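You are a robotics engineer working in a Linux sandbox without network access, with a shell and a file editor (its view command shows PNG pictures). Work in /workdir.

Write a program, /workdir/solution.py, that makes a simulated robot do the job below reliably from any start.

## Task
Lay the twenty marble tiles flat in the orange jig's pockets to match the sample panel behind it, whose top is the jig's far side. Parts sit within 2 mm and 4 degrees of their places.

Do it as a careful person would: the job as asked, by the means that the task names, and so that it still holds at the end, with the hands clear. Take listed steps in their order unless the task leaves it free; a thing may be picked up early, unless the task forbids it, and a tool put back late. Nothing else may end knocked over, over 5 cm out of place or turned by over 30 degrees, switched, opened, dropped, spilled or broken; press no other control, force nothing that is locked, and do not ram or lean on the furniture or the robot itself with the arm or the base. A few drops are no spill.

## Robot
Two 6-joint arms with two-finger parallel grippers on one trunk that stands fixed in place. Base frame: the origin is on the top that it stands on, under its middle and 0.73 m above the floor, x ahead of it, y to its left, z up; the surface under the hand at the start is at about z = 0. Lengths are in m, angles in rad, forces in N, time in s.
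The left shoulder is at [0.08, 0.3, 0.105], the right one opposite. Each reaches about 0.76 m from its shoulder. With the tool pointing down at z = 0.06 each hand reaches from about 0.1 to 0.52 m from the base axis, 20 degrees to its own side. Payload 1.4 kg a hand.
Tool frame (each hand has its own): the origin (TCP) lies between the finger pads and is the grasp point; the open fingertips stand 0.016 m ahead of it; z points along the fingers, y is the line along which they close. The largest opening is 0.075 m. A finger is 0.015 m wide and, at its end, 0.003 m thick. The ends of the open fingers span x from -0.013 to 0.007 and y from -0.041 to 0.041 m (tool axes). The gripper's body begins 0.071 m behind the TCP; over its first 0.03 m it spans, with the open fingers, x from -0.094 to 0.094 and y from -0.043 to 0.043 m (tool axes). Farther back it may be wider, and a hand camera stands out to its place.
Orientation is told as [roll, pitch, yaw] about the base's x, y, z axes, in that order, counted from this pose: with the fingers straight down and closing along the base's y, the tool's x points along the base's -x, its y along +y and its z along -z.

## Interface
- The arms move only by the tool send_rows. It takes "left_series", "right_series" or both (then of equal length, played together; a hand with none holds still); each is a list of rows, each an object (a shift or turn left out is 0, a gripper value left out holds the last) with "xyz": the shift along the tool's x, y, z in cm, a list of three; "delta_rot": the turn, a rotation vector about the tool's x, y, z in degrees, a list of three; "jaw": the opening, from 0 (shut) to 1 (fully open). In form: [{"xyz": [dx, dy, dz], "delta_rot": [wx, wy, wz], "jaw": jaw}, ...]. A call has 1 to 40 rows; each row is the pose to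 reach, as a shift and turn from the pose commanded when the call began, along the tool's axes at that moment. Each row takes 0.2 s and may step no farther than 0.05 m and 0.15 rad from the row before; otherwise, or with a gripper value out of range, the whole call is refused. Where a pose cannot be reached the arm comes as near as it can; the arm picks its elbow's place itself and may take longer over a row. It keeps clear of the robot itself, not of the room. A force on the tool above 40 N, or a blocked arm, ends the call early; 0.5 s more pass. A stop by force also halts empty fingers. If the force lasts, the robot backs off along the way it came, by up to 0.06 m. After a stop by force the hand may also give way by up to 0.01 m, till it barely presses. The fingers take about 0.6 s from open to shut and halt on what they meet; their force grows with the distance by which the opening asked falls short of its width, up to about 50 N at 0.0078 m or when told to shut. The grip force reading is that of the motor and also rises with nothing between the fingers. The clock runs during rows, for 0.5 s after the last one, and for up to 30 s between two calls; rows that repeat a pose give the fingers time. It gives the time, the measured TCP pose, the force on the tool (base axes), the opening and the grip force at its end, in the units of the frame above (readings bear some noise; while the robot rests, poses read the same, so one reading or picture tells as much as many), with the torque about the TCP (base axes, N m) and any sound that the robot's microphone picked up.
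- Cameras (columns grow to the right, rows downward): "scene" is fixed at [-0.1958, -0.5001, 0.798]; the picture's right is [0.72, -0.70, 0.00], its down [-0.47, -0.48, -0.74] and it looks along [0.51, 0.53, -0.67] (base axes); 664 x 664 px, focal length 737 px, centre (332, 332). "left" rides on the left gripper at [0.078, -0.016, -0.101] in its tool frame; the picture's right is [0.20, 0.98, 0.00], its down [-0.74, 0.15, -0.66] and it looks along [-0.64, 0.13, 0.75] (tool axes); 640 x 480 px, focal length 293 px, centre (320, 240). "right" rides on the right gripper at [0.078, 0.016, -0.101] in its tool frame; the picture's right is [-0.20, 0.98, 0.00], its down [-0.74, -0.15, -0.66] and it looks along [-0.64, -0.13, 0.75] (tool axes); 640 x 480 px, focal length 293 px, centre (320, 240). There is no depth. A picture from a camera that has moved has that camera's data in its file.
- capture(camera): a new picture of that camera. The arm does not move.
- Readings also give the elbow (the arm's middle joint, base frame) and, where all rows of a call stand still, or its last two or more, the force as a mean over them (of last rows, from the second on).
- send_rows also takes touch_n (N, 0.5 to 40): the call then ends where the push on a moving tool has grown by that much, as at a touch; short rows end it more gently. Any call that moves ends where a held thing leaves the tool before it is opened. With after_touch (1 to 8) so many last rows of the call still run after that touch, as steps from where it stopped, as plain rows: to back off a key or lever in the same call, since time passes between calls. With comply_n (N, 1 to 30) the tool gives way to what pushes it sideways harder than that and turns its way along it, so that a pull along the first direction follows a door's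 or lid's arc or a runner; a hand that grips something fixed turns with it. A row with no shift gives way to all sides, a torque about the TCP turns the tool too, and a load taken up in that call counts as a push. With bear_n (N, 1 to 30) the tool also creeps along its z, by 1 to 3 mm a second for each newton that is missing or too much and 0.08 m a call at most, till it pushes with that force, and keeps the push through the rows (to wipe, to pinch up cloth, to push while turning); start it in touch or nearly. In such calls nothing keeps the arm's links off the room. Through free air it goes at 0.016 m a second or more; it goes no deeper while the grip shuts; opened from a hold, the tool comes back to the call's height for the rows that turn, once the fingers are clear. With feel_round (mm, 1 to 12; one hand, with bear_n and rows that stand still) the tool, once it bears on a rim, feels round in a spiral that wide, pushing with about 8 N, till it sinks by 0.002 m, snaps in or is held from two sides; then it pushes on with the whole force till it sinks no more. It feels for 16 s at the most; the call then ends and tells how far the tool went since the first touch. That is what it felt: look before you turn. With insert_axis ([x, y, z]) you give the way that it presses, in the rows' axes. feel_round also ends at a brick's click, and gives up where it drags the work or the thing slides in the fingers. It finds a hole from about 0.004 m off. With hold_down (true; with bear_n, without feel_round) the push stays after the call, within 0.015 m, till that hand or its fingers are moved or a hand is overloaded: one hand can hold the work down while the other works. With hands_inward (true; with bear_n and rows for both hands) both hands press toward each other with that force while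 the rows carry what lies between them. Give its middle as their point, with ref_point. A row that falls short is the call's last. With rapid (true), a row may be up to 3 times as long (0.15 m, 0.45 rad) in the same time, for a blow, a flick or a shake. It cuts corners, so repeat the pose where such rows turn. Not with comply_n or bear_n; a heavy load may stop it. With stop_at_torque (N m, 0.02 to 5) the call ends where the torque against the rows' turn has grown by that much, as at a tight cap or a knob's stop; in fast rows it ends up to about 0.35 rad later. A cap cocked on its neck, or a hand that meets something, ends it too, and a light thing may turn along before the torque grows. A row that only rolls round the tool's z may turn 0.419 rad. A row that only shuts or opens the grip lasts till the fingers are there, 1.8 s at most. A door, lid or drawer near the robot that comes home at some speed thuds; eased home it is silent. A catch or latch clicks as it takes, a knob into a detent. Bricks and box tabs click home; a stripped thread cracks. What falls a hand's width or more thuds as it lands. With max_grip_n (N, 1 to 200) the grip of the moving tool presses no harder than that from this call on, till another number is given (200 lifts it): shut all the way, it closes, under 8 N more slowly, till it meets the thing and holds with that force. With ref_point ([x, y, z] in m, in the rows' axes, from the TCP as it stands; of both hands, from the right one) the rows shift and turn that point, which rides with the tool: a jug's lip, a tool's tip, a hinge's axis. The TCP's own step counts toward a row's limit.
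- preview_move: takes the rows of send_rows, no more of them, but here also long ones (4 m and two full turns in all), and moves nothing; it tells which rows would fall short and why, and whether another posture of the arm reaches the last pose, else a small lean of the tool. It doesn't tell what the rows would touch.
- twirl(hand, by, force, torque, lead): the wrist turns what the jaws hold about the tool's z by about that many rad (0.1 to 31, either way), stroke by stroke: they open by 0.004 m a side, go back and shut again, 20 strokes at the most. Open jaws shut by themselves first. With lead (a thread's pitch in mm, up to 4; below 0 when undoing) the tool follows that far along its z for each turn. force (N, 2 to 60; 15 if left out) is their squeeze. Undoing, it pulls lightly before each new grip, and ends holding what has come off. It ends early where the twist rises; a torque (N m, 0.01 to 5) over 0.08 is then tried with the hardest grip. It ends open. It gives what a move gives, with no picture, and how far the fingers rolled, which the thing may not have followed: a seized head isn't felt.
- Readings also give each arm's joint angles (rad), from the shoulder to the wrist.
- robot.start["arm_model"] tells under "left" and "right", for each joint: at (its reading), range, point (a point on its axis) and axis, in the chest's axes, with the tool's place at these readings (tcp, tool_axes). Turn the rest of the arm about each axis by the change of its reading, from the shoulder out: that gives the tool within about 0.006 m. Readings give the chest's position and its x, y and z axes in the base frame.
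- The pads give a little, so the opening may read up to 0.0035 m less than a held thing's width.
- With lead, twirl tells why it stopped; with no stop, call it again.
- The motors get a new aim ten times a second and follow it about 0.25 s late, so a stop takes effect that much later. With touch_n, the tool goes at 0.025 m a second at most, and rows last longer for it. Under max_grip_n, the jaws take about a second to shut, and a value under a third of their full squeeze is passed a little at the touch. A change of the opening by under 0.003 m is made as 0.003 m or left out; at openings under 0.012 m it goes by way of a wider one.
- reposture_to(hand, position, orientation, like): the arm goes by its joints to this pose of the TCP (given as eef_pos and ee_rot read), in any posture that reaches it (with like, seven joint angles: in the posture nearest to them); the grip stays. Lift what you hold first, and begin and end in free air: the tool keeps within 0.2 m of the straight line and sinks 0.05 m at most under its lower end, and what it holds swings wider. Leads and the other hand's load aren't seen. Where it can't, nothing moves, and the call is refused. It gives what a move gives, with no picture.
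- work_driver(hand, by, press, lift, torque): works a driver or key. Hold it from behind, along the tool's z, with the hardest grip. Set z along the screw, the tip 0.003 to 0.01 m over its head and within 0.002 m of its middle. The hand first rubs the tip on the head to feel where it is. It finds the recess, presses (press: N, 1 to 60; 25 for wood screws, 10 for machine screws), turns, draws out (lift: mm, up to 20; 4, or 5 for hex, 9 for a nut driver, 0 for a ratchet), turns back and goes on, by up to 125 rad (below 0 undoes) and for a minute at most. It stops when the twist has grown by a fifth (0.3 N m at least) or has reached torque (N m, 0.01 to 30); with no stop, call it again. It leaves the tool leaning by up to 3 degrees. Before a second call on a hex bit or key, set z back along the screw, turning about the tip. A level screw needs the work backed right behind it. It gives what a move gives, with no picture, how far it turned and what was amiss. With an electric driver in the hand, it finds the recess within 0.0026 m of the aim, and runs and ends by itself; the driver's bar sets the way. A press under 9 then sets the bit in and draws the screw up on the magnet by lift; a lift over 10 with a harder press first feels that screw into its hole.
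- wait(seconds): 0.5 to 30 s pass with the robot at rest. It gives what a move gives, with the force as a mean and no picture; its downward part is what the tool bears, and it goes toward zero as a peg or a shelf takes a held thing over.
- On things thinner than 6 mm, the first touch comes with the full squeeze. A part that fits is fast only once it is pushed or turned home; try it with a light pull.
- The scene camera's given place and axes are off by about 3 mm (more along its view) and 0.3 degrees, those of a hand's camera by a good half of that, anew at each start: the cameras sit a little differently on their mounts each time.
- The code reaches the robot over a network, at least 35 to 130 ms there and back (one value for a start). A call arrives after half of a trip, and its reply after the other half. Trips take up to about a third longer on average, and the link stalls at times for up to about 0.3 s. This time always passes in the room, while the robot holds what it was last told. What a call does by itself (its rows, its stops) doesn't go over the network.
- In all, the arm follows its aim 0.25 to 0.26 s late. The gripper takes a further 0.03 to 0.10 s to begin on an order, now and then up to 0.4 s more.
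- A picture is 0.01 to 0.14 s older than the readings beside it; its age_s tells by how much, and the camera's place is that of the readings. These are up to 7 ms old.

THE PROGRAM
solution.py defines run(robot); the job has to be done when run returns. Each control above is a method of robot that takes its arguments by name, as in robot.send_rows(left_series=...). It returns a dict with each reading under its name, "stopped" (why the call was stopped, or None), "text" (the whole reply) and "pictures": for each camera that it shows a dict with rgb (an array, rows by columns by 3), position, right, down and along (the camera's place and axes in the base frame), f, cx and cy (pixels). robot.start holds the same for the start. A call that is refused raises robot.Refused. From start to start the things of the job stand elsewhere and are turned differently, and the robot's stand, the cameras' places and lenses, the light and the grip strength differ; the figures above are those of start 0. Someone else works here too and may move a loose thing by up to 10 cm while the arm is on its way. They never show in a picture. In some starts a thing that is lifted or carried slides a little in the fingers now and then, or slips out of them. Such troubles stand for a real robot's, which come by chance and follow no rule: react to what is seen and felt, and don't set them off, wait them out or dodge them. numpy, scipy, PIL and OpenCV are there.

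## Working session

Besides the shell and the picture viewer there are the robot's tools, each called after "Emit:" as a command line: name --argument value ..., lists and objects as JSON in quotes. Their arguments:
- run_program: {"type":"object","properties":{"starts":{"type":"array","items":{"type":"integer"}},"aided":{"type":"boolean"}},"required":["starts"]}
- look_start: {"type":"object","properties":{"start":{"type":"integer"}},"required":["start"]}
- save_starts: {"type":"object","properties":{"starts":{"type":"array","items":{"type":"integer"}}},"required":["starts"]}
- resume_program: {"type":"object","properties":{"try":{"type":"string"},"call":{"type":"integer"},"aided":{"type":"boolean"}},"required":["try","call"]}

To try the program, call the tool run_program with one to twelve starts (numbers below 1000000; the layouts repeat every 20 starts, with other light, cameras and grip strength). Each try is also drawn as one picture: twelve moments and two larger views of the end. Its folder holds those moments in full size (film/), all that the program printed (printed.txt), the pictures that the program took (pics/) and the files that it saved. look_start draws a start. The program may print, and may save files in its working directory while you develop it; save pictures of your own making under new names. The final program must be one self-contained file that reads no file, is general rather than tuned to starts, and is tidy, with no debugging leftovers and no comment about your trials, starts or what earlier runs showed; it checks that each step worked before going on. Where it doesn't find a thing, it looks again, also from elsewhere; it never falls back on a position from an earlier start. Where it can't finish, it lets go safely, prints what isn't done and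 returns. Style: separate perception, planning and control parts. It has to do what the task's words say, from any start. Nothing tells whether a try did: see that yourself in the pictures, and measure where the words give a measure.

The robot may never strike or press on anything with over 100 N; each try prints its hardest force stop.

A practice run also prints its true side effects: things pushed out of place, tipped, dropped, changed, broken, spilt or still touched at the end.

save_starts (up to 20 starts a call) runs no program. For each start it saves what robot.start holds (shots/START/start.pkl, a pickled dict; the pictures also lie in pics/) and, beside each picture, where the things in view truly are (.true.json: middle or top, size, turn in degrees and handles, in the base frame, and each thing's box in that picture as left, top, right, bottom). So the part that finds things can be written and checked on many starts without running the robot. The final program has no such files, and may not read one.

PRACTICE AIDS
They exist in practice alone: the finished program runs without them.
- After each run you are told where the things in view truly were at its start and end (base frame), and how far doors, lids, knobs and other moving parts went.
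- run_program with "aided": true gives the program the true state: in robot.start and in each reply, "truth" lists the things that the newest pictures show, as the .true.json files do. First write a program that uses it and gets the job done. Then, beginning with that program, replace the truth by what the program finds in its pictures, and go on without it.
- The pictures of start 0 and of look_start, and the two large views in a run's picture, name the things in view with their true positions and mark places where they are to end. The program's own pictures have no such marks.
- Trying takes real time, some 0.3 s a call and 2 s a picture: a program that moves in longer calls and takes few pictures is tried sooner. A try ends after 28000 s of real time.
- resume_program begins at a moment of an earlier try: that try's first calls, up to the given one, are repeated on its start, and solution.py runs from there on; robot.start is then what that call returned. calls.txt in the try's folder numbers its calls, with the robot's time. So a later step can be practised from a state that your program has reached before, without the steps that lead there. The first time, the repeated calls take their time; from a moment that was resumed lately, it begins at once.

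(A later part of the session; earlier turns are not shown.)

```bash
cd /workdir; cat parts/b_psearch.py parts/b_qjig.py
```

```text
# ---- Weighing many poses at once -----------------------------------------------------

STRETCH = 9 * MM
CHANCE_EDGE = 0.3


@functools.lru_cache
def probes(size):
    """For a box: short stretches of its edges with the two faces that meet there, and spots on its faces with theirs."""
    half, unit = np.array(size) / 2, np.eye(3)
    ticks = [(np.arange(count) + 0.5) / count * 2 - 1 for count in np.round(2 * half / STRETCH)]
    stretches, meeting, spots, normals = [], [], [], []
    for a, b, c in ((0, 1, 2), (1, 2, 0), (2, 0, 1)):
        for first, second, tick in itertools.product((-unit[b], unit[b]), (-unit[c], unit[c]), ticks[a]):
            stretches.append(first + second + np.outer(tick + np.linspace(-0.7, 0.7, 4) / len(ticks[a]), unit[a]))
            meeting.append([first, second])
        for normal, u, v in itertools.product((-unit[a], unit[a]), ticks[b], ticks[c]):
            spots.append(normal + u * unit[b] + v * unit[c])
            normals.append(normal)
    return np.array(stretches) * (half - BEVEL), np.array(meeting), np.array(spots) * half, np.array(normals)


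def evidence(view, tile, poses, others):
    """How much the picture's edges and colours speak for each of these poses of the tile; zero is neutral.

    Also gives what a perfect match of the parts that show would have scored.
    """
    stretches, meeting, spots, normals = probes(tile.size)
    eyes = apply(inverse(poses), view.eye)
    others = [other for other in others if np.linalg.norm(other.xy - tile.xy) < 0.13]

    facing = (np.einsum("gfk,nk->ngf", meeting, eyes) > np.abs(meeting) @ tile.half).any(-1)
    owner, index = np.nonzero(facing)
    points = apply(poses[owner], stretches[index])
    pixels = view.project(points)
    along = pixels[:, -1] - pixels[:, 0]
    length = np.linalg.norm(along, axis=1) + 1e-6
    across, down = (sample(image, pixels).mean(1) for image in view.slopes)
    strength = np.linalg.norm(across * along[:, 1:] - down * along[:, :1], axis=1) / length
    weight = np.minimum(length / 9, 1) * view.is_clear(pixels).all(1) * ~hidden_by(view, points.mean(1), others)
    score, most = (np.bincount(owner, weight * (value - CHANCE_EDGE), len(poses)) for value in (strength, 1))

    slant = (eyes @ normals.T - np.abs(normals) @ tile.half) / np.linalg.norm(eyes, axis=1, keepdims=True)
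    owner, index = np.nonzero(slant > 0.1)
    points = apply(poses[owner], spots[index][:, None])[:, 0]
    weight = 0.3 * slant[owner, index] * view.shows(points, others)
    likeness = sample(view.colours[tile.colour], view.project(points))
    return score + np.bincount(owner, weight * (2 * likeness - 1), len(poses)), most + np.bincount(owner, weight, len(poses))


def best_pose(merit, poses, covariance, rounds=4):
    """The pose of greatest merit, sought in ever smaller random steps from the best of these poses."""
    rng = np.random.default_rng(0)
    merits = merit(poses)
    for scale in 0.6 ** np.arange(rounds):
        leaders = poses[np.argsort(-merits)[:20]]
        steps = rng.multivariate_normal(np.zeros(6), covariance * scale ** 2, (15, len(leaders)))
        poses = np.concatenate([leaders, nudge(leaders, steps).reshape(-1, 4, 4)])
        merits = merit(poses)
    return poses[merits.argmax()], merits.max()


def poses_round(pose, covariance, count):
    steps = np.random.default_rng(0).multivariate_normal(np.zeros(6), covariance, count)
    return nudge(pose, np.r_[np.zeros((1, 6)), steps])


RELIEF_STEP, RELIEF_SIZE = 0.5 * MM, 721


def resting_poses(size, jig, tiles, places):
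    """How a box of this size comes to lie on the bench, the jig and these tiles, when let down at each (x, y, yaw)."""
    middle = places[:, :2].mean(0)

    def cells(points):
        return np.round((points[..., :2] - middle) / RELIEF_STEP + RELIEF_SIZE // 2).astype(np.int32)

    relief = np.zeros((RELIEF_SIZE, RELIEF_SIZE), np.float32)
    cv2.fillConvexPoly(relief, cells(apply(jig, np.insert(PLATE, 2, 0, axis=1))), FLOOR)
    for ends in apply(jig, RIBS.reshape(-1, 3)).reshape(-1, 2, 3):
        cv2.line(relief, *map(tuple, cells(ends).tolist()), RIB_TOP, 1, cv2.LINE_4)
    for tile in sorted(tiles, key=lambda tile: tile.pose[2, 3]):
        cv2.fillConvexPoly(relief, cv2.convexHull(cells(tile.corners())), tile.corners()[:, 2].max())

    corners = np.array([(1, 1), (-1, 1), (-1, -1), (1, -1), (1, 1)]) * size[:2] / 2
    rim = np.concatenate([np.linspace(a, b, int(np.linalg.norm(b - a) / (0.8 * RELIEF_STEP))) for a, b in zip(corners, corners[1:])])
    level = make_pose(turn_z(places[:, 2]), np.insert(places[:, :2], 2, 0, axis=1))
    under = np.clip(cells(apply(level, np.insert(rim, 2, 0, axis=1))), 0, RELIEF_SIZE - 1)
    runs = len(rim) // 5
    heights = relief[under[..., 1], under[..., 0]][:, :5 * runs].reshape(-1, runs, 5).max(2)
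    rim = np.float32(rim[2:5 * runs:5])

    slopes = np.zeros((len(places), 2), np.float32)
    steps = np.float32(list(itertools.product((0, -1, 1, -2, 2), repeat=2)))
    for stride in 0.25 * 0.5 ** np.arange(6, dtype=np.float32):
        lifts = ((heights - slopes @ rim.T)[:, None] - stride * steps @ rim.T).max(2)
        slopes += stride * steps[lifts.argmin(1)]
    tilts = turn(np.c_[np.arctan(slopes[:, 1]), -np.arctan(slopes[:, 0]), np.zeros(len(slopes))])
    return level @ make_pose(tilts, lifts.min(1)[:, None] * [0, 0, 1]) @ make_pose(position=(0, 0, size[2] / 2))


@functools.lru_cache
def ways_to_lie(size):
    """Poses, from its proper one, that a tile can have in or on its pocket; also which of them are seated."""
    pocket = next(pocket for pocket in POCKETS if pocket[2:] == ((2, 1) if size == LONG else (1, 1)))
    proper = pocket_pose(np.eye(4), pocket)
    shifts, yaws = np.array([-3.5, -2.5, -1.7, -0.8, -0.4, 0, 0.4, 0.8, 1.7, 2.5, 3.5]) * MM, np.array([-6, -3, -1.2, 0, 1.2, 3, 6]) * DEG
    places = np.array(list(itertools.product(shifts, shifts, yaws))) + [*proper[:2, 3], 0]
    poses = inverse(proper) @ resting_poses(size, np.eye(4), [], places)
    return poses, poses[:, 2, 3] < 0.5 * MM


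def place_loose(view, guesses, others):
    """The tile near these guesses at it that the picture speaks for most."""
    tile, covariance = guesses[0], flat_spread(3 * MM, 3 * DEG)
    starts = np.concatenate([poses_round(guess.pose, covariance, 150) for guess in guesses])
    pose, _ = best_pose(lambda poses: evidence(view, tile, poses, others)[0], starts, covariance / 9, 3)
    return tile.moved_to(pose, covariance)


def place_held(view, held, slide):
    """Moves a held tile to where the picture has it; its prior goes along if it has plainly slid."""
    expected, covariance = held.prior

    def surprise(poses):
        steps = difference(poses, expected)
        return [0.5 * np.sum(steps @ np.linalg.inv(matrix) * steps, axis=-1) for matrix in (covariance, slide)]

    def merit(poses):
        stayed, slid = surprise(poses)
        return evidence(view, held, poses, [])[0] - 0.5 * np.minimum(stayed, 5 + slid)

    held.pose, _ = best_pose(merit, np.r_[poses_round(expected, covariance, 400), poses_round(expected, slide, 1200)], covariance / 2)
    stayed, slid = surprise(held.pose)
    if stayed > 5 + slid:
        held.prior = held.pose, covariance


def match_of(views, tile, others):
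    """The share of a perfect match that the tile's pose gets in these views."""
    score, most = np.sum([evidence(view, tile, tile.pose[None], others) for view in views], axis=0)[:, 0]
    return score / max(most, 3)


def find_stray(views, colour, spot, reach, jig, others):
    """The tile of this colour near the spot, however it lies or stands, apart from the others; or None."""
    ticks = np.arange(-reach, reach, 1.8 * MM)
    offsets = np.array([offset for offset in itertools.product(ticks, ticks) if np.hypot(*offset) < reach])
    middles = spot[:2] + offsets
    patch = np.array([[x, y, 0] for x in (-4 * MM, 0, 4 * MM) for y in (-4 * MM, 0, 4 * MM)])
    likely = np.zeros(len(middles), bool)
    for height in np.arange(12, 46, 4) * MM:
        pixels = [view.project(np.insert(middles, 2, height, axis=1)[:, None] + patch) for view in views]
        clear = np.array([view.is_clear(spots) for view, spots in zip(views, pixels)])
        alike = np.array([sample(view.colours[colour], spots) for view, spots in zip(views, pixels)])
        likely |= np.sum(alike * clear, axis=(0, 2)) > 0.6 * np.maximum(clear.sum((0, 2)), 9)
    middles = middles[likely]
    if len(middles) == 0:
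        return None
    length, width, thickness = TILE_SIZES[colour]
    found = []
    for size in {(length, width, thickness), (length, thickness, width), (width, thickness, length)}:
        tile = Tile(colour, make_pose(position=[*spot[:2], 0]), None, size)
        near = [other for other in others if np.linalg.norm(other.xy - tile.xy) < reach + 0.07]

        def merit(poses):
            return sum(evidence(view, tile, poses, near)[0] for view in views)

        starts = []
        for yaw in np.arange(0, tile.symmetry, 5 * DEG):
            poses = resting_poses(size, jig, near, np.insert(middles, 2, yaw, axis=1))
            starts.append(poses[np.argsort(-merit(poses))[:10]])
        pose, score = best_pose(merit, np.concatenate(starts), spread(*[1.2 * MM] * 3, 3 * DEG, 3 * DEG, 2 * DEG), 6)
        found.append((score, tile.moved_to(pose, None)))
    tile = max(found, key=lambda entry: entry[0])[1]
    tile.match = match_of(views, tile, others)
    return tile


def match_jig(view, middle, reach, yaws):
    """The jig's pose within reach of middle that best explains the orange plate and its ribs, and a score."""
    step, size = 2 * MM, 171
    orange = cv2.morphologyEx(view.colours["orange"], cv2.MORPH_CLOSE, np.ones((5, 5))) * view.clear
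    grey = np.clip(view.rgb[..., 1], 0, 255).astype(np.uint8)
    ridges = cv2.GaussianBlur(ramp(view.rgb[..., 1] - cv2.medianBlur(grey, 7), 2, 14) * orange, (0, 0), 1.2)
    span = size + 2 * int(reach / step)
    orange, wood = (plan_view(view, image, middle, FLOOR, span, step) for image in (orange, view.colours["wood"] * view.clear))
    ridges = cv2.GaussianBlur(plan_view(view, ridges, middle, RIB_TOP, span, step), (0, 0), 0.8)
    best = None, 0.0
    for yaw in yaws:
        flat = turn_z(yaw)[:2, :2]
        plate = drawn(PLATE @ flat.T, size, step)
        ring = cv2.dilate(plate, np.ones((17, 17))) - plate
        ribs = np.zeros((size, size), np.uint8)
        cv2.polylines(ribs, list(np.round(((RIBS[..., :2] @ flat.T)[..., ::-1] / step + size // 2) * 16).astype(np.int32)),
                      False, 255, 1, cv2.LINE_AA, 4)
        ribs = np.float32(ribs / ribs.sum()) - plate / plate.sum()
        score = (cv2.matchTemplate(orange, (plate - 2 * ring) / plate.sum(), cv2.TM_CCORR)
                 - cv2.matchTemplate(wood, plate / plate.sum(), cv2.TM_CCORR) + 2 * cv2.matchTemplate(ridges, ribs, cv2.TM_CCORR))
        at = np.unravel_index(score.argmax(), score.shape)
        if score[at] > best[1]:
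            best = make_pose(turn_z(yaw), [*(middle + (np.array(at) - len(score) // 2) * step), 0]), score[at]
    return best


def find_jig(view):
    """The jig's pose from a camera whose own pose is trusted, or None; also the share of its ribs that showed."""
    jig, _ = match_jig(view, np.array([0.35, 0.0]), 0.4, np.arange(-45, 45, 3) * DEG)
    if jig is None:
        return None, 0
    trial = copy.copy(view)
    slopes = carried_step(jig[:3, 3], view.eye)
    trial.prior = view.pose, slopes @ flat_spread(4 * MM, 2 * DEG) @ slopes.T
    fit(trial, (4, 3, 2, 1.5), jig)
    jig = view.pose @ inverse(trial.pose) @ jig
    return make_pose(turn_z(yaw_of(jig)), [*jig[:2, 3], 0]), trial.support * (trial.seen > 20)


def cells_of(pocket):
    row, column, rows, columns = pocket
    return np.array([(c + 0.5, r + 0.5) for r in range(row, row + rows) for c in range(column, column + columns)])


def read_panel(view, jig):
    """Each pocket's colour on the sample panel, or None where the panel doesn't show plainly.

    The four small tiles fix the panel's grid in the picture; every cell is then read at several points.
    """
    colours = view.colours
    warm = np.maximum(np.maximum(colours["red"], colours["orange"]), colours["yellow"]) * view.clear
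    _, _, stats, centres = cv2.connectedComponentsWithStats(cv2.morphologyEx((warm > 0.5).astype(np.uint8), cv2.MORPH_CLOSE, np.ones((3, 3))))
    behind = apply(inverse(jig), view.on_plane(centres, TILE_HEIGHT))[:, 0] > PLATE[:, 0].max() + 0.03
    spots = centres[behind & (stats[:, cv2.CC_STAT_AREA] > 40) & (stats[:, cv2.CC_STAT_AREA] < 5000)][:16]
    squares = np.float32([cells_of(pocket)[0] for pocket in POCKETS if pocket[2:] == (1, 1)])
    probes = np.array([[0, 0], [0.25, 0.25], [0.25, -0.25], [-0.25, 0.25], [-0.25, -0.25]])
    upright = make_pose(position=apply(jig, [0.25, 0, 0.1])) @ make_pose(jig[:3, :3])
    best = None, 0.55
    for chosen in itertools.combinations(spots, 4):
        eye = apply(inverse(upright), view.eye)
        rays = np.c_[(np.array(chosen) - view.centre) / view.focal, np.ones(4)] @ (upright[:3, :3].T @ view.pose[:3, :3]).T
        hits = eye - rays * eye[0] / np.maximum(rays[:, :1], 1e-3)
        order = sorted(range(4), key=lambda k: -hits[k, 2])
        order = sorted(order[:2], key=lambda k: -hits[k, 1]) + sorted(order[2:], key=lambda k: -hits[k, 1])
        mapping = cv2.getPerspectiveTransform(squares, np.float32(chosen)[order])
        pattern, worst = [], 1.0
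        for pocket in POCKETS:
            pixels = cv2.perspectiveTransform((cells_of(pocket)[:, None] + probes).reshape(1, -1, 2), mapping)[0]
            shares = {name: sample(colours[name] * view.clear, pixels).mean() for name in ("green", "white", "yellow")}
            if pocket[2:] == (1, 1):
                shares = {"yellow": shares["yellow"], "red": sample(warm, pixels).mean() - shares["yellow"]}
            else:
                del shares["yellow"]
            pattern.append(max(shares, key=shares.get))
            worst = min(worst, shares[pattern[-1]])
            if worst < best[1]:
                break
        else:
            best = dict(zip(POCKETS, pattern)), worst
    return best


def align_with_jig(view, jig):
    """Moves a camera whose pose is only roughly known to where the jig's ribs fit; False if they never do."""
    expected, covariance = view.prior
    starts = np.random.default_rng(0).multivariate_normal(np.zeros(6), covariance / 2, 15)
    for step in [np.zeros(6), *starts]:
        view.pose = nudge(expected, step)
        found, _ = match_jig(view, jig[:2, 3], 0.05, yaw_of(jig) + np.arange(-9, 10, 3) * DEG)
        if found is not None:
            view.pose = jig @ inverse(found) @ view.pose
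            fit(view, (14, 10, 6, 3, 1.5), jig)
            if view.support > 0.8 and view.seen > 80:
                return True
    view.pose, view.covariance = view.prior
    return False
```

```bash
cd /workdir; cat parts/c_calib.py parts/d_bench.py
```

```text
# ---- Where the hands truly are -------------------------------------------------------

class Calibration:
    """A Kalman filter for the error between a hand's read pose and its true one.

    The state holds the joints' offsets, their sag under gravity, offsets of the arm's base and of the
    tool, the play of the first joint, and a local remainder that fades as the arm moves on.
    """

    LOCAL = slice(-6, None)
    LOCAL_SPREAD = spread(1.2 * MM, 1.2 * MM, 1.0 * MM, 0.2 * DEG, 0.2 * DEG, 0.2 * DEG)
    STEP_SPREAD = spread(0.25 * MM, 0.25 * MM, 0.2 * MM, 0.06 * DEG, 0.06 * DEG, 0.06 * DEG)
    PLAY = 0.0022

    def __init__(self, side, read):
        self.side, self.read, self.slack = side, read, 0.0
        self.covariance = spread(*[1.5 * DEG] * 6, 0.04, 0.04, 0.08, 0.08, 8 * MM, 8 * MM, 2 * MM, 0.3 * DEG, 0.3 * DEG, 0.3 * DEG,
                                 *[1.5 * MM] * 3, *[0.5 * DEG] * 3, 0.5, *np.sqrt(np.diag(self.LOCAL_SPREAD)))
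        self.state = np.zeros(len(self.covariance))
        self.state[-7] = 1.0

    def slopes(self, read, slack):
        points, axes, _ = joint_axes(self.side, joint_angles(self.side, read))
        joints = np.c_[np.cross(axes, read[:3, 3] - points), axes].T
        weight = apply(read, WRIST_IN_TOOL * [0.6, 0, 0.6])
        torques = np.sum(axes * np.cross(weight - points, [0, 0, -1]), axis=1)
        return np.c_[joints, (joints * torques)[:, 1:5], carried_step(ARM_BASES[self.side], read[:3, 3]),
                     np.kron(np.eye(2), read[:3, :3]), joints[:, 0] * slack, np.eye(6)]

    def slack_at(self, read):
        swung = joint_angles(self.side, read)[0] - joint_angles(self.side, self.read)[0]
        return np.clip(self.slack - swung, -self.PLAY, self.PLAY)

    def fading(self, read):
        step = difference(read, self.read)
        return np.exp(-np.linalg.norm(step[:3]) / 0.25 - np.linalg.norm(step[3:]) / 2.0)

    def error_at(self, read):
        state = self.state.copy()
        state[self.LOCAL] *= self.fading(read)
        return self.slopes(read, self.slack_at(read)) @ state

    def true_pose(self, read):
        return nudge(read, self.error_at(read))

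    def read_pose(self, true):
        """The pose that will be read when the hand truly stands at this one."""
        read = true
        for _ in range(4):
            read = nudge(true, -self.error_at(read))
        return read

    def joint_offsets(self):
        """About how much larger the joints' angles for a true pose are than their readings will be."""
        angles = np.array([joint_angles(self.side, self.read)[0], 0.6, 1.5, 1.1, 0, 0])
        return joint_angles(self.side, self.true_pose(joint_axes(self.side, angles)[2])) - angles

    def follow(self, read):
        """Takes note that the hand has moved."""
        keep = np.ones(len(self.state))
        keep[self.LOCAL] = self.fading(read)
        self.state *= keep
        self.covariance *= np.outer(keep, keep)
        self.covariance[self.LOCAL, self.LOCAL] += (1 - keep[-1] ** 2) * self.LOCAL_SPREAD + self.STEP_SPREAD
        self.slack, self.read = self.slack_at(read), read

    def expect(self, mount):
        """The camera's likely pose, its covariance and how it depends on the state."""
        tool = self.true_pose(self.read)
        camera = tool @ mount
        slopes = carried_step(tool[:3, 3], camera[:3, 3]) @ self.slopes(self.read, self.slack)
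        return camera, slopes @ self.covariance @ slopes.T, slopes

    def learn(self, mount, view):
        """Takes over the camera pose that a fit has drawn from the expected one and a picture."""
        camera, covariance, slopes = self.expect(mount)
        gain = self.covariance @ slopes.T @ np.linalg.inv(covariance)
        for _ in range(3):
            self.state += gain @ difference(view.pose, self.true_pose(self.read) @ mount)
        self.covariance -= gain @ (covariance - view.covariance) @ gain.T
        self.covariance = (self.covariance + self.covariance.T) / 2


# ---- What is known of the bench ------------------------------------------------------

GROUND_STEP = 5 * MM
PLAIN_SEATING = 2.5


def top_points(tile):
    grid = np.linspace(-0.75, 0.75, 5)
    return apply(tile.pose, np.array([[a, b, 1] for a in grid for b in grid]) * tile.half)


def same_place(first, second):
    return np.linalg.norm(first.pose[:3, 3] - second.pose[:3, 3]) < 14 * MM


def pooled_support(bodies):
    """How many edge points of these bodies showed, and what share of them fitted."""
    seen = sum(body.seen for body in bodies)
    return seen, sum(body.seen * body.support for body in bodies) / max(seen, 1)


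class LaidTile(Tile):
    """A tile that was put into a pocket, with what pictures say for each way that it may lie there."""

    def __init__(self, colour, pose):
        super().__init__(colour, pose, flat_spread(0.6 * MM, 1 * DEG))
        poses, self.flat = ways_to_lie(self.size)
        self.ways, self.rubs = pose @ poses, 0
        self.forget()

    def forget(self):
        self.scores, self.most = np.zeros((2, len(self.ways)))

    def weigh(self, view, others):
        score, most = evidence(view, self, self.ways, others)
        self.scores += score
        self.most += most

    @property
    def likeliest(self):
        return self.ways[self.scores.argmax()]

    @property
    def is_missing(self):
        best = self.scores.argmax()
        return self.most[best] > 8 and self.scores[best] < 0.2 * self.most[best]

    @property
    def seating(self):
        """By how much the pictures speak for a tile flat in its pocket against one that hangs on a rib."""
        return self.scores[self.flat].max() - self.scores[~self.flat].max()


class Bench:
    """The jig, the tiles in it, the loose tiles and the ground that has been seen bare."""

    def __init__(self, jig):
        self.jig = jig
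        self.fixtures = furniture(jig) + BASE_PLATES
        self.pattern, self.loose, self.laid = None, [], {}
        x, y = np.meshgrid(np.arange(-0.4, 0.39, GROUND_STEP), np.arange(-0.56, 0.49, GROUND_STEP), indexing="ij")
        self.ground = apply(jig, np.stack([x, y, np.zeros_like(x)], -1))
        self.open = self.is_open(self.ground[..., :2])
        self.bare = np.zeros(x.shape, bool)

    def is_open(self, xy):
        """Whether a loose tile could lie here."""
        points = np.insert(xy, 2, TILE_HEIGHT / 2, axis=-1)
        free = np.min([box.distance(points) for box in self.fixtures], axis=0) > 6 * MM
        near = np.min([np.linalg.norm(xy - base[:2], axis=-1) for base in ARM_BASES.values()], axis=0) < 0.75
        return free & near & (xy[..., 0] > -0.04) & (np.linalg.norm(xy, axis=-1) > 0.065) & ~over_jig(self.jig, xy)

    def tiles(self, apart_from=None):
        return [tile for tile in [*self.loose, *self.laid.values()] if tile is not apart_from]

    def empty_pockets(self):
        return [pocket for pocket in POCKETS if pocket not in self.laid]

    def count(self, colour):
        return sum(tile.colour == colour for tile in self.tiles())

    def lacks(self, colour):
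        return self.count(colour) < list(self.pattern.values()).count(colour)

    def proper_tile(self, pocket):
        return Tile(self.pattern[pocket], pocket_pose(self.jig, pocket))

    def is_covered(self, pocket, apart_from=None):
        """Whether a stray tile lies in the way of this pocket."""
        points = top_points(self.proper_tile(pocket))
        return any(tile.distance(points).min() < 12 * MM for tile in self.loose if tile is not apart_from)

    def mark_laid(self, pocket):
        self.laid[pocket] = LaidTile(self.pattern[pocket], pocket_pose(self.jig, pocket))

    def add_stray(self, tile):
        """Notes a tile that has fallen; it counts as laid if it lies in or on a pocket that is meant for it."""
        for pocket in self.empty_pockets():
            if self.pattern[pocket] == tile.colour and tile.lies_flat:
                steps = np.abs(difference(tile.alike(tile.pose), pocket_pose(self.jig, pocket)))
                if np.any(np.all(steps < [4.5 * MM, 4.5 * MM, 3.5 * MM, 15 * DEG, 15 * DEG, 7 * DEG], axis=1)):
                    self.mark_laid(pocket)
                    return pocket
        self.loose.append(tile)
        return None

    # ---- Taking in a picture

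    def study(self, view, held=None):
        """Fits the camera, the held tile and all else in view to a picture, and notes what it showed.

        Returns the loose tiles that it measured, or None if the picture can't be squared with the jig.
        """
        laid, carried = [tile for tile in self.laid.values() if view.is_near(tile.xy)], [held] if held else []
        for radii in ((6, 4, 2.5), (14, 10, 6, 4, 2.5)):
            if held:
                held.pose = view.prior[0] @ inverse(view.pose) @ held.pose
            for body in [view] + laid:
                body.pose = body.prior[0]
            fit(view, radii, self.jig, laid, held, self.loose, rigid=True)
            tiles = self.tiles_in(view, carried)
            unseen = [known for known in self.loose if not any(same_place(known, tile) for tile in tiles)]
            fit(view, (2.5, 1.5, 1.5), self.jig, tiles + laid, held, unseen)
            seen, support = pooled_support([view] + laid)
            if seen < 80 or support > 0.7:
                break
        for tile in laid:
            tile.pose = tile.prior[0]
        if seen >= 80 and support < 0.5:
            return None
        for tile in tiles + carried:
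            tile.match = match_of([view], tile, [other for other in tiles + laid + carried if other is not tile])
        measured = [tile for tile in tiles if tile.seen >= 10 and tile.match > 0.2 and tile.support + tile.match > 1.0
                    and view.shows(top_points(tile), carried).mean() > 0.6]
        self.note_tiles(view, measured, carried)
        self.note_ground(view, carried)
        return measured

    def tiles_in(self, view, carried):
        """The loose tiles that may be in the picture: the known ones, and any that their colour gives away."""
        known = [tile for tile in self.loose if view.is_near(tile.xy) and view.shows(top_points(tile), carried).mean() > 0.5]
        odd = [tile for tile in self.loose if tile.pose[2, 3] > TILE_HEIGHT / 2 + MM]
        groups = [[tile] for tile in known]
        for tile in find_tiles(view, self.is_open, [*self.laid.values(), *odd, *carried]):
            group = next((group for group in groups if group[0].colour == tile.colour and same_place(group[0], tile)), None)
            if group:
                group.append(tile)
            elif tile.match > 0.6:
                groups.append([tile])
        return [place_loose(view, group, [other for other in self.tiles() + carried if not same_place(other, group[0])])
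                for group in groups]

    def note_tiles(self, view, measured, carried):
        def is_gone(tile):
            shown = top_points(tile)[view.shows(top_points(tile), carried)]
            return view.is_near(tile.xy) and len(shown) > 15 and sample(view.colours["wood"], view.project(shown)).mean() > 0.7

        self.loose = [known for known in self.loose if not is_gone(known)]
        for tile in sorted(measured, key=lambda tile: tile.match):
            self.loose = [known for known in self.loose if tile.distance(known.pose[:3, 3]) > 5 * MM] + [tile]

    def weigh_laid(self, view, held):
        """Adds what a close picture says of the laid tiles that are still in doubt."""
        for tile in self.laid.values():
            if tile.seating < 2 * PLAIN_SEATING and np.linalg.norm(tile.pose[:3, 3] - view.eye) < 0.3:
                tile.weigh(view, self.tiles(tile) + ([held] if held else []))

    def note_ground(self, view, carried):
        cells = self.open & ~self.bare & view.is_near(self.ground[..., :2])
        points = self.ground[cells]
        self.bare[cells] = view.shows(points, self.loose + carried) & (sample(view.colours["wood"], view.project(points)) > 0.5)

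    # ---- Room on the bench

    def room_on(self, cells, margin):
        """For each cell of the ground, how far it is inside these cells, less the loose tiles and a margin round them."""
        for tile in self.loose:
            cells = cells & (tile.distance(self.ground) > margin)
        return cv2.distanceTransform(np.pad(cells, 1).astype(np.uint8), cv2.DIST_L2, 5)[1:-1, 1:-1] * GROUND_STEP

    def free_spots(self):
        """Places where a tile can be put down, and the room that each has."""
        room = self.room_on(self.bare, 3 * MM)[::4, ::4]
        return self.ground[::4, ::4][room > 38 * MM], room[room > 38 * MM]

    def unseen_spot(self, visited):
        """The most promising place where a tile could lie unseen, or None."""
        room = self.room_on(self.open & ~self.bare, 8 * MM)
        for spot in visited:
            room[np.linalg.norm(self.ground - spot, axis=-1) < 0.05] = 0
        spots, room = self.ground[room > 11 * MM], room[room > 11 * MM]
        if len(spots) == 0:
            return None
        return spots[np.argmin(np.linalg.norm(spots - self.jig[:3, 3], axis=1) - 4 * np.minimum(room, 0.04))]
```

```bash
cd /workdir; cat parts/e_plan.py parts/f_control.py
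```

```text
# ======================================================================================
# Planning
# ======================================================================================

POCKET_DEPTH = 3.6 * MM
FINGER_ROOM = 7 * MM
PRESS_OPENING = 15 * MM
RELAY_COST, DRAG_COST, HOPELESS = 5.0, 14.0, 45.0
QUARTER_TURNS = np.arange(4) * np.pi / 2
SMALL_TILTS, ALL_TILTS = np.arange(-20, 21, 5) * DEG, np.arange(-40, 41, 5) * DEG

Move = namedtuple("Move", "side tile grasp pocket by_rim")
Drag = namedtuple("Drag", "side tile press shift")


def tool_poses(tile, yaws, tilts, depths):
    """Tool poses in a tile's frame, by yaw and tilt, with the fingertips so deep under its top."""
    rotation = turn_z(yaws[:, None]) @ turn_y(tilts) @ TOOL_DOWN
    return make_pose(rotation, np.multiply.outer(tile.half[2] - depths, [0, 0, 1]) - rotation @ [0, 0, TIP])


def rim_grasps(tile):
    """A tile that goes into the jig is held by its top rim, so that the fingers stay above its neighbours."""
    return tool_poses(tile, QUARTER_TURNS, SMALL_TILTS, POCKET_DEPTH)


def deep_grasps(tile):
    return tool_poses(tile, QUARTER_TURNS, ALL_TILTS, 11 * MM - TIP_HALF_WIDTH * np.abs(np.sin(ALL_TILTS)))


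def presses(tile):
    """Poses in which the fingertips touch the tile's top."""
    return tool_poses(tile, np.arange(0, 360, 15) * DEG, ALL_TILTS, -TIP_HALF_WIDTH * np.abs(np.sin(ALL_TILTS))).reshape(-1, 4, 4)


def grip_width(tile, grasp):
    return 2 * np.abs(grasp[:3, 1]) @ tile.half


def penalty(value, least, ample):
    """Nothing for an ample value, rising to two at the least one, and endless below that."""
    return np.where(value < least, np.inf, 2 * np.clip((ample - value) / (ample - least), 0, 1) ** 2)


def lowest(poses, points):
    return apply(poses, points)[..., 2].min(-1)


def folded_pose(side, swing, radius=0.22, height=0.13):
    """A pose with the arm drawn in and swung to this angle."""
    return make_pose(turn_z(swing), ARM_BASES[side] * [1, 1, 0]) @ make_pose(TOOL_DOWN, (radius, 0, height))


class Planner:
    """Chooses moves, grasps, viewpoints and routes. Costs are endless for what can't be done."""

    def __init__(self, bench, hands):
        self.bench, self.hands = bench, hands
        self.shunned = []
        self.parking = {side: self.parking_pose(side) for side in SIDES}

    # ---- Costs of poses

    def body_gap(self, side, poses, other):
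        """How far the arm stays from the fixtures, the tiles' tops, the mast, itself and the other arm at its pose."""
        arm = arm_spheres(side, poses)
        moving, hand = arm[..., MOVING_SPHERES, :], arm[..., HAND_SPHERES, :]
        gaps = [(box.distance(moving[..., :3]) - moving[..., 3]).min(-1) for box in self.bench.fixtures]
        tops = np.where(over_jig(self.bench.jig, hand[..., :2]), LAID_TOP, TILE_HEIGHT)
        gaps += [sphere_gap(moving, MAST), sphere_gap(hand, arm[..., UPPER_ARM_SPHERES, :]) + 5 * MM,
                 sphere_gap(moving, arm_spheres(other_side(side), other)) - 15 * MM,
                 (hand[..., 2] - hand[..., 3] - tops).min(-1) + 5 * MM]
        return np.min(gaps, axis=0)

    def read_angles(self, side, poses):
        return joint_angles(side, poses) - self.hands[side].calibration.joint_offsets()

    def reach_cost(self, side, poses):
        angles = self.read_angles(side, poses)
        return penalty(joint_margin(angles), 0.04, 0.2) + penalty(base_gap(side, joint_axes(side, angles)[2]), 3 * MM, 18 * MM)

    def pose_cost(self, side, poses):
        cost = self.reach_cost(side, poses)
        within = np.isfinite(cost)
        if within.any():
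            cost[within] += penalty(self.body_gap(side, poses[within], self.parking[other_side(side)]), 5 * MM, 30 * MM)
        for pose in (pose for whose, pose in self.shunned if whose == side):
            cost += 6 * np.exp(-np.sum(((poses - pose)[..., :3, :] / [0.4, 0.4, 0.4, 0.04]) ** 2, axis=(-1, -2)))
        return cost

    def work_cost(self, side, poses, rough=False):
        """The cost of coming straight down to these poses; a rough one heeds the joints alone."""
        cost = self.reach_cost if rough else self.pose_cost
        tilts = np.arccos(np.clip(-poses[..., 2, 2], -1, 1))
        return np.maximum(cost(side, poses), cost(side, raised(poses, 0.03))) + (tilts / (17 * DEG)) ** 2

    def finger_cost(self, tile, grasps):
        """The cost of the open fingers' nearness to other things, for grasps by quarter turn and tilt."""
        solids = [other for other in self.bench.tiles(tile) if np.linalg.norm(other.xy - tile.xy) < 0.12]
        solids += self.bench.fixtures + jig_boxes(self.bench.jig)
        points = np.array([apply(tile.pose @ turned, finger_points(grip_width(tile, turned[0]) + 2 * FINGER_ROOM)) for turned in grasps])
        return penalty(np.min([box.distance(points).min(-1) for box in solids], axis=0), 0.5 * MM, 5 * MM)

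    def grasp_cost(self, tile, grasps):
        """The cost of taking the tile with these grasps, for each side."""
        return np.array([self.work_cost(side, tile.pose @ grasps) for side in SIDES]) + self.finger_cost(tile, grasps)

    def pocket_cost(self, pocket):
        """The cost of laying this pocket's tile, for each side and rim grasp."""
        tile = self.bench.proper_tile(pocket)
        return np.array([self.work_cost(side, tile.alike(tile.pose)[:, None, None] @ rim_grasps(tile)).min(0) for side in SIDES])

    # ---- Moves

    def next_move(self, active):
        """The best move or drag that brings a known tile toward an empty pocket, or None. Tiles on the jig go first."""
        moves = []
        for colour in TILE_SIZES:
            tiles = [tile for tile in self.bench.loose if tile.colour == colour]
            pockets = [pocket for pocket in self.bench.empty_pockets() if self.bench.pattern[pocket] == colour]
            if tiles and pockets:
                laying = {pocket: self.pocket_cost(pocket) for pocket in pockets}
                table = [self.moves_of(tile, laying) for tile in tiles]
                chosen = linear_sum_assignment(np.minimum([[cost for cost, _ in row] for row in table], 1e3))
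                moves += [table[row][column] for row, column in zip(*chosen)]
        if all(cost > DRAG_COST for cost, _ in moves):
            moves += [self.drag_of(move.tile) for _, move in moves]
        moves = [(cost + 1.5 * (move.side != active) - HOPELESS * over_jig(self.bench.jig, move.tile.xy, 15 * MM), move)
                 for cost, move in moves if cost < HOPELESS]
        return min(moves, key=lambda entry: entry[0], default=(0, None))[1]

    def moves_of(self, tile, laying):
        """For each pocket, the cost of the best move of this tile toward it, and that move."""
        rim, deep = rim_grasps(tile), deep_grasps(tile)
        by_rim, by_deep = self.grasp_cost(tile, rim), self.grasp_cost(tile, deep)
        if not tile.lies_flat:
            by_rim, by_deep = by_rim + np.inf, by_deep + RELAY_COST * np.abs(deep[..., 1, 1])
        moves = []
        for pocket, costs in laying.items():
            relay = RELAY_COST + np.minimum(costs.min((1, 2), keepdims=True), 1) + costs.min()
            cost, grasps = min((by_rim + costs, rim), (by_deep + relay, deep), (by_rim + relay + 2, rim), key=lambda way: way[0].min())
            side, quarter, tilt = np.unravel_index(cost.argmin(), cost.shape)
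            length = np.inf if self.bench.is_covered(pocket, tile) else np.linalg.norm(tile.xy - self.bench.proper_tile(pocket).xy)
            moves.append((cost.min() + 3 * length ** 2, Move(SIDES[side], tile, grasps[quarter, tilt], pocket, grasps is rim)))
        return moves

    def press_on(self, tile, shift=np.zeros(3)):
        """The cost, the side and the pose in the tile's frame with which it is best pressed and shifted so far."""
        local = presses(tile)
        ends = (tile.pose @ local, make_pose(position=shift) @ tile.pose @ local)
        costs = np.array([np.max([self.work_cost(side, poses) for poses in ends], axis=0) for side in SIDES])
        side, best = np.unravel_index(costs.argmin(), costs.shape)
        return costs.min(), SIDES[side], local[best]

    def drag_of(self, tile):
        """The cost of the best drag of a tile that is hard to take, to where it is easier, and that drag."""
        solids = self.bench.tiles(tile) + self.bench.fixtures + jig_boxes(self.bench.jig)[1:]
        rim = apply(tile.pose, probes(tile.size)[2])
        best = np.inf, None
        for shift in turn_z(np.arange(0, 360, 30) * DEG)[:, :, 0] * 0.06:
            swept = np.concatenate([rim + share * shift for share in np.linspace(0.15, 1, 8)])
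            there = tile.moved_to(make_pose(position=shift) @ tile.pose, None)
            if self.bench.is_open(there.xy) and all(box.distance(swept).min() > 2 * MM for box in solids):
                cost, side, press = self.press_on(tile, shift)
                cost += DRAG_COST + min(self.grasp_cost(there, deep_grasps(there)).min(), 15)
                best = min(best, (cost, Drag(side, tile, press, shift)), key=lambda entry: entry[0])
        return best

    def pocket_place(self, hand, pocket):
        """The pose in the pocket at which the held tile can best be laid, or None."""
        if not hand.load.lies_flat or self.bench.is_covered(pocket):
            return None
        places = hand.load.alike(pocket_pose(self.bench.jig, pocket))
        poses = places @ inverse(hand.load.pose)
        cost = self.work_cost(hand.side, poses)
        cost[lowest(poses, finger_points(hand.opening)) < LAID_TOP - 8 * MM] = np.inf
        return places[cost.argmin()] if cost.min() < 6 + RELAY_COST else None

    def ground_place(self, hand, pocket):
        """The pose on free ground from which the held tile can best go on to the pocket, or None.

        A tile that stands on an edge is tipped, where the grasp allows, so that it falls flat.
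        """
        spots, room = self.bench.free_spots()
        tips = [0] if hand.load.lies_flat or abs(hand.load.pose[1, 1]) > 0.7 else [-45 * DEG, 45 * DEG]
        turns = (turn_z(np.arange(0, 360, 20)[:, None] * DEG) @ turn_x(tips)).reshape(-1, 3, 3)
        heights = np.abs(turns[:, 2]) @ hand.load.half
        places = make_pose(turns, spots[:, None] + np.outer(heights, [0, 0, 1])).reshape(-1, 4, 4)
        cost = penalty(room, 35 * MM, 55 * MM) + 8 * np.sum((spots - pocket_pose(self.bench.jig, pocket)[:3, 3]) ** 2, axis=1)
        cost = np.repeat(cost, len(turns))
        laying, rim = np.minimum(self.pocket_cost(pocket), 3 * RELAY_COST), rim_grasps(hand.load)
        for rough in (True, False):
            total = cost + self.work_cost(hand.side, places @ inverse(hand.load.pose), rough)
            places, cost, total = (values[np.isfinite(total)] for values in (places, cost, total))
            if len(places) == 0:
                return None
            level = make_pose(turn_z(yaw_of(places)), places[:, :3, 3])
            picks = np.array([self.work_cost(side, level[:, None, None] @ rim, rough) for side in SIDES])
            total += (picks + laying[:, None]).min((0, 2, 3)).clip(0, 30)
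            best = np.argsort(total)[:300]
            places, cost = places[best], cost[best]
        return places[0]

    # ---- Where to stand and look

    def parking_pose(self, side):
        poses = folded_pose(side, OUTWARD[side] * np.arange(70, -21, -10) * DEG)
        gaps = self.body_gap(side, poses, folded_pose(other_side(side), 0.0))
        return poses[np.argmax(np.minimum(gaps, 40 * MM))]

    def viewpoint(self, sides, target, distance, direction=(0, 0, -1), tried=()):
        """A side and a tool pose whose camera sees the target, along direction and unlike the tried views; or None."""
        rotations = (turn_z(np.arange(0, 360, 15)[:, None] * DEG) @ turn_y(np.arange(-60, 21, 10) * DEG) @ TOOL_DOWN).reshape(-1, 3, 3)
        best = np.inf, None
        for side, stretch in itertools.product(sides, (1, 1.25, 1.5)):
            hand = self.hands[side]
            ray = hand.mount[:3, :3] @ turn_x(17 * DEG)[:, 2]
            poses = make_pose(rotations, target - rotations @ (hand.mount[:3, 3] + stretch * distance * ray))
            cost = self.pose_cost(side, poses) + 4 * (1 - rotations @ ray @ direction) + 2 * (stretch - 1)
            cost += penalty(lowest(poses, finger_points(MAX_OPENING)) - self.carry_height(), 0, 20 * MM)
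            cost += np.linalg.norm(poses[:, :3, 3] - hand.pose[:3, 3], axis=1)
            for eye in tried:
                cost += 3 * np.exp(-np.sum((apply(poses, hand.mount[:3, 3]) - eye) ** 2, axis=1) / (0.5 * distance) ** 2)
            if cost.min() < best[0]:
                best = cost.min(), (side, poses[cost.argmin()])
        return best[1]

    # ---- Routes

    def carry_height(self):
        return max([LAID_TOP] + [tile.corners()[:, 2].max() for tile in self.bench.loose]) + 14 * MM

    def hover(self, hand, pose):
        """The pose raised, if need be, till fingers and load clear all tiles."""
        return raised(pose, max(self.carry_height() - lowest(pose, hand.outline()), 0))

    def route(self, hand, goal):
        """Poses that lead to the goal by way of the joints, clear of everything; None if there is no such way."""
        side, outline = hand.side, hand.outline()
        start, end = joint_angles(side, hand.pose), joint_angles(side, goal)
        ways = [[start, end]]
        for radius, height in ((0.3, 0.07), (0.22, 0.1), (0.3, 0.18)):
            def drawn_in(swing, twist):
                return np.r_[joint_angles(side, folded_pose(side, swing, radius, height))[:5], twist]
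            ways += [[start, drawn_in(*(start + end)[[0, 5]] / 2), end], [start, drawn_in(*start[[0, 5]]), end],
                     [start, drawn_in(*end[[0, 5]]), end], [start, drawn_in(*start[[0, 5]]), drawn_in(*end[[0, 5]]), end]]
        best = 0.0, None
        for way in ways:
            poses = joint_axes(side, np.concatenate([np.linspace(a, b, 30) for a, b in zip(way, way[1:])]))[2]
            heights = lowest(poses, outline)
            level = np.linspace(heights[0], heights[-1], len(poses))
            poses = raised(poses, (level if len(way) == 2 else np.maximum(level, heights)) - heights)
            gaps = np.min([self.body_gap(side, poses, self.hands[other_side(side)].pose),
                           base_gap(side, joint_axes(side, self.read_angles(side, poses))[2]) + 10 * MM]
                          + [box.distance(apply(poses, outline)).min(-1) for box in self.bench.fixtures], axis=0)
            wanted = np.clip(min(gaps[0], gaps[-1]) - 2 * MM, -0.02, 0.025)
            if gaps.min() >= wanted:
                return poses
            if gaps.min() > best[0]:
                best = gaps.min(), poses
        return best[1]


# ======================================================================================
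# Control
# ======================================================================================

GRIP_FORCE = 20
MOST_ROWS = 40
POOR_MATCH = 0.22
LAG_LIMIT = np.array([15 * MM, 15 * MM, 20 * MM, 3 * DEG, 3 * DEG, 3 * DEG])
# How a tile lies between the fingers, in the tool's axes: as it was gripped, and after it has slid.
GRIP_SPREAD = spread(1 * MM, 0.5 * MM, 1 * MM, 0.5 * DEG, 1.5 * DEG, 0.6 * DEG)
SLIDE_SPREAD = spread(3 * MM, 0.5 * MM, 2.5 * MM, 0.5 * DEG, 5 * DEG, 0.6 * DEG)


class Setback(Exception):
    """A step that didn't work out; the job goes on from wherever that left it."""


class Slip(Setback):
    """A tile has left the fingers about here."""

    def __init__(self, tile):
        super().__init__(f"a {tile.colour} tile slipped out of the fingers")
        self.tile = tile


def read_pose(reply, side):
    return make_pose(Rotation.from_euler("xyz", reply[side + "_ee_rot"]).as_matrix() @ TOOL_DOWN, reply[side + "_eef_pos"])


def paced(poses, stride, swivel=0.11):
    """Rows along a path, evenly paced but for a gentle start and end."""
    poses = np.array(poses)
    steps = difference(poses[1:], poses[:-1])
    lengths = np.maximum(np.linalg.norm(steps[:, :3], axis=1) / stride, np.linalg.norm(steps[:, 3:], axis=1) / swivel)
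    marks = np.r_[0, np.cumsum(lengths + 1e-6)]
    strides = np.ones(int(np.ceil(marks[-1])))
    if len(strides) > 2:
        strides = np.r_[0.4, strides, 0.3]
    places = np.interp(np.cumsum(strides) / strides.sum() * marks[-1], marks, np.arange(len(poses)))
    index = np.minimum(places.astype(int), len(steps) - 1)
    return nudge(poses[index], steps[index] * (places - index)[:, None])


class Hand:
    """One arm with its gripper and camera. Poses given to it are true ones, not read ones."""

    def __init__(self, robot, side):
        self.robot, self.side = robot, side
        self.command, self.lag = read_pose(robot.start, side), np.zeros(6)
        self.calibration = Calibration(side, self.command)
        self.note(robot.start)
        picture = robot.start["pictures"][side]
        self.stated_mount = inverse(self.read) @ stated_pose(picture)
        self.mount, self.mount_quality, self.load = self.stated_mount, 0.0, None
        self.check_mount(picture)

    def check_mount(self, picture):
        """Takes the camera's place on the hand from this picture if the fingers show better in it than before."""
        mount, quality = fit_mount(picture, self.mount, self.opening)
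        if quality > self.mount_quality:
            self.mount, self.mount_quality = mount, quality

    def note(self, reply):
        self.read, self.opening = read_pose(reply, self.side), reply[self.side + "_gripper_width"]
        self.squeezes = reply[self.side + "_gripper_force"] > 4
        self.calibration.follow(self.read)

    @property
    def pose(self):
        return self.calibration.true_pose(self.read)

    def outline(self):
        """Points of the fingers and of their load, in the tool's frame."""
        return np.concatenate([finger_points(self.opening)] + ([self.load.corners()] if self.load else []))

    def play(self, commands, opening=None, **options):
        """Sends commanded poses as rows, in one call, and checks how it ended."""
        rows = [{"xyz": (local[:3, 3] * 100).tolist(), "delta_rot": Rotation.from_matrix(local[:3, :3]).as_rotvec(degrees=True).tolist()}
                for local in inverse(self.command) @ np.array(commands)]
        if opening is not None:
            rows = [dict(row, jaw=float(np.clip(opening / MAX_OPENING, 0, 1))) for row in rows]
        try:
            reply = self.robot.send_rows(**{self.side + "_series": rows}, **options)
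        except self.robot.Refused as refusal:
            raise Setback(f"a move was refused: {refusal}") from refusal
        self.note(reply)
        fell_short = any(key.startswith(self.side + " hand out of reach") for key in reply)
        self.command, self.lag = (self.read, np.zeros(6)) if reply["stopped"] or fell_short else (commands[-1], self.lag)
        if self.load and not self.grips(grip_width(self.load, inverse(self.load.pose))):
            fallen, self.load = self.load_in_world(), None
            raise Slip(fallen)
        if reply["stopped"] or fell_short:
            raise Setback(reply["stopped"] or f"the {self.side} hand fell short")

    def move(self, poses, opening=None, touching=False):
        """Goes through these poses; in free air it learns by how much the soft arm trails its command."""
        commands = [nudge(self.calibration.read_pose(pose), self.lag) for pose in poses]
        for first in range(0, len(commands), MOST_ROWS):
            self.play(commands[first:first + MOST_ROWS], opening)
        if not touching:
            self.lag = np.clip(self.lag + 0.7 * (difference(self.command, self.read) - self.lag), -LAG_LIMIT, LAG_LIMIT)

    def shift(self, goal, stride=12 * MM, **options):
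        self.move(paced([self.pose, goal], stride), **options)

    def miss(self, goal):
        """How far the fingertips are from where the goal has them: sideways, counting the turn, and in height."""
        step = carried_step(self.pose[:3, 3], apply(self.pose, [0, 0, TIP + 5 * MM])) @ difference(goal, self.pose)
        return np.linalg.norm(step[:2]) + 0.02 * abs(step[5]), abs(step[2])

    def settle(self, goal, sideways, upright):
        """Corrects the pose till it is so near the goal; tells whether it had to move."""
        for tries in range(10):
            if np.all(np.array(self.miss(goal)) < np.array([sideways, upright]) * (1 + 0.08 * tries)):
                return tries > 0
            self.shift(goal, 7 * MM)
        if max(self.miss(goal)) > 4 * MM:
            raise Setback(f"the {self.side} hand is held off its place")
        return True

    def set_opening(self, opening):
        self.play([self.command], opening, max_grip_n=GRIP_FORCE)

    def grips(self, width):
        return self.squeezes and abs(self.opening - width) < 4.5 * MM

    def release(self, room):
        self.load = None
        self.set_opening(self.opening + room)

    def take(self, tile):
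        """Notes that the shut fingers hold this tile, which they have squared up and centred."""
        pose = inverse(self.pose) @ tile.pose
        across = np.argmax(np.abs(pose[1, :3]))
        rotation = turn(np.cross(pose[:3, across] * np.sign(pose[1, across]), [0, 1, 0])) @ pose[:3, :3]
        self.load = tile.moved_to(make_pose(rotation, pose[:3, 3] * [1, 0, 1]), GRIP_SPREAD)
        self.load.match = tile.match

    def in_base_axes(self, covariance):
        axes = np.kron(np.eye(2), self.pose[:3, :3])
        return axes @ covariance @ axes.T

    def load_in_world(self):
        return self.load.moved_to(self.pose @ self.load.prior[0], self.in_base_axes(GRIP_SPREAD))

    def learn(self, view, held):
        """Takes over where a fitted picture has the camera and the held tile."""
        self.calibration.learn(self.mount, view)
        self.mount_quality = np.inf
        if held:
            self.load.match = held.match
            if held.match > POOR_MATCH:
                self.load.pose = self.mount @ inverse(view.pose) @ held.pose
                self.load.prior = self.mount @ inverse(view.prior[0]) @ held.prior[0], GRIP_SPREAD

    def capture(self):
        picture = self.robot.capture(camera=self.side)["pictures"][self.side]
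        self.read = stated_pose(picture) @ inverse(self.stated_mount)
        self.calibration.follow(self.read)
        return picture

    def view_of(self, picture):
        """The picture with the pose that the calibration expects of the camera."""
        view = View(picture, *self.calibration.expect(self.mount)[:2])
        view.cover_hand(self.mount, self.opening)
        return view
```

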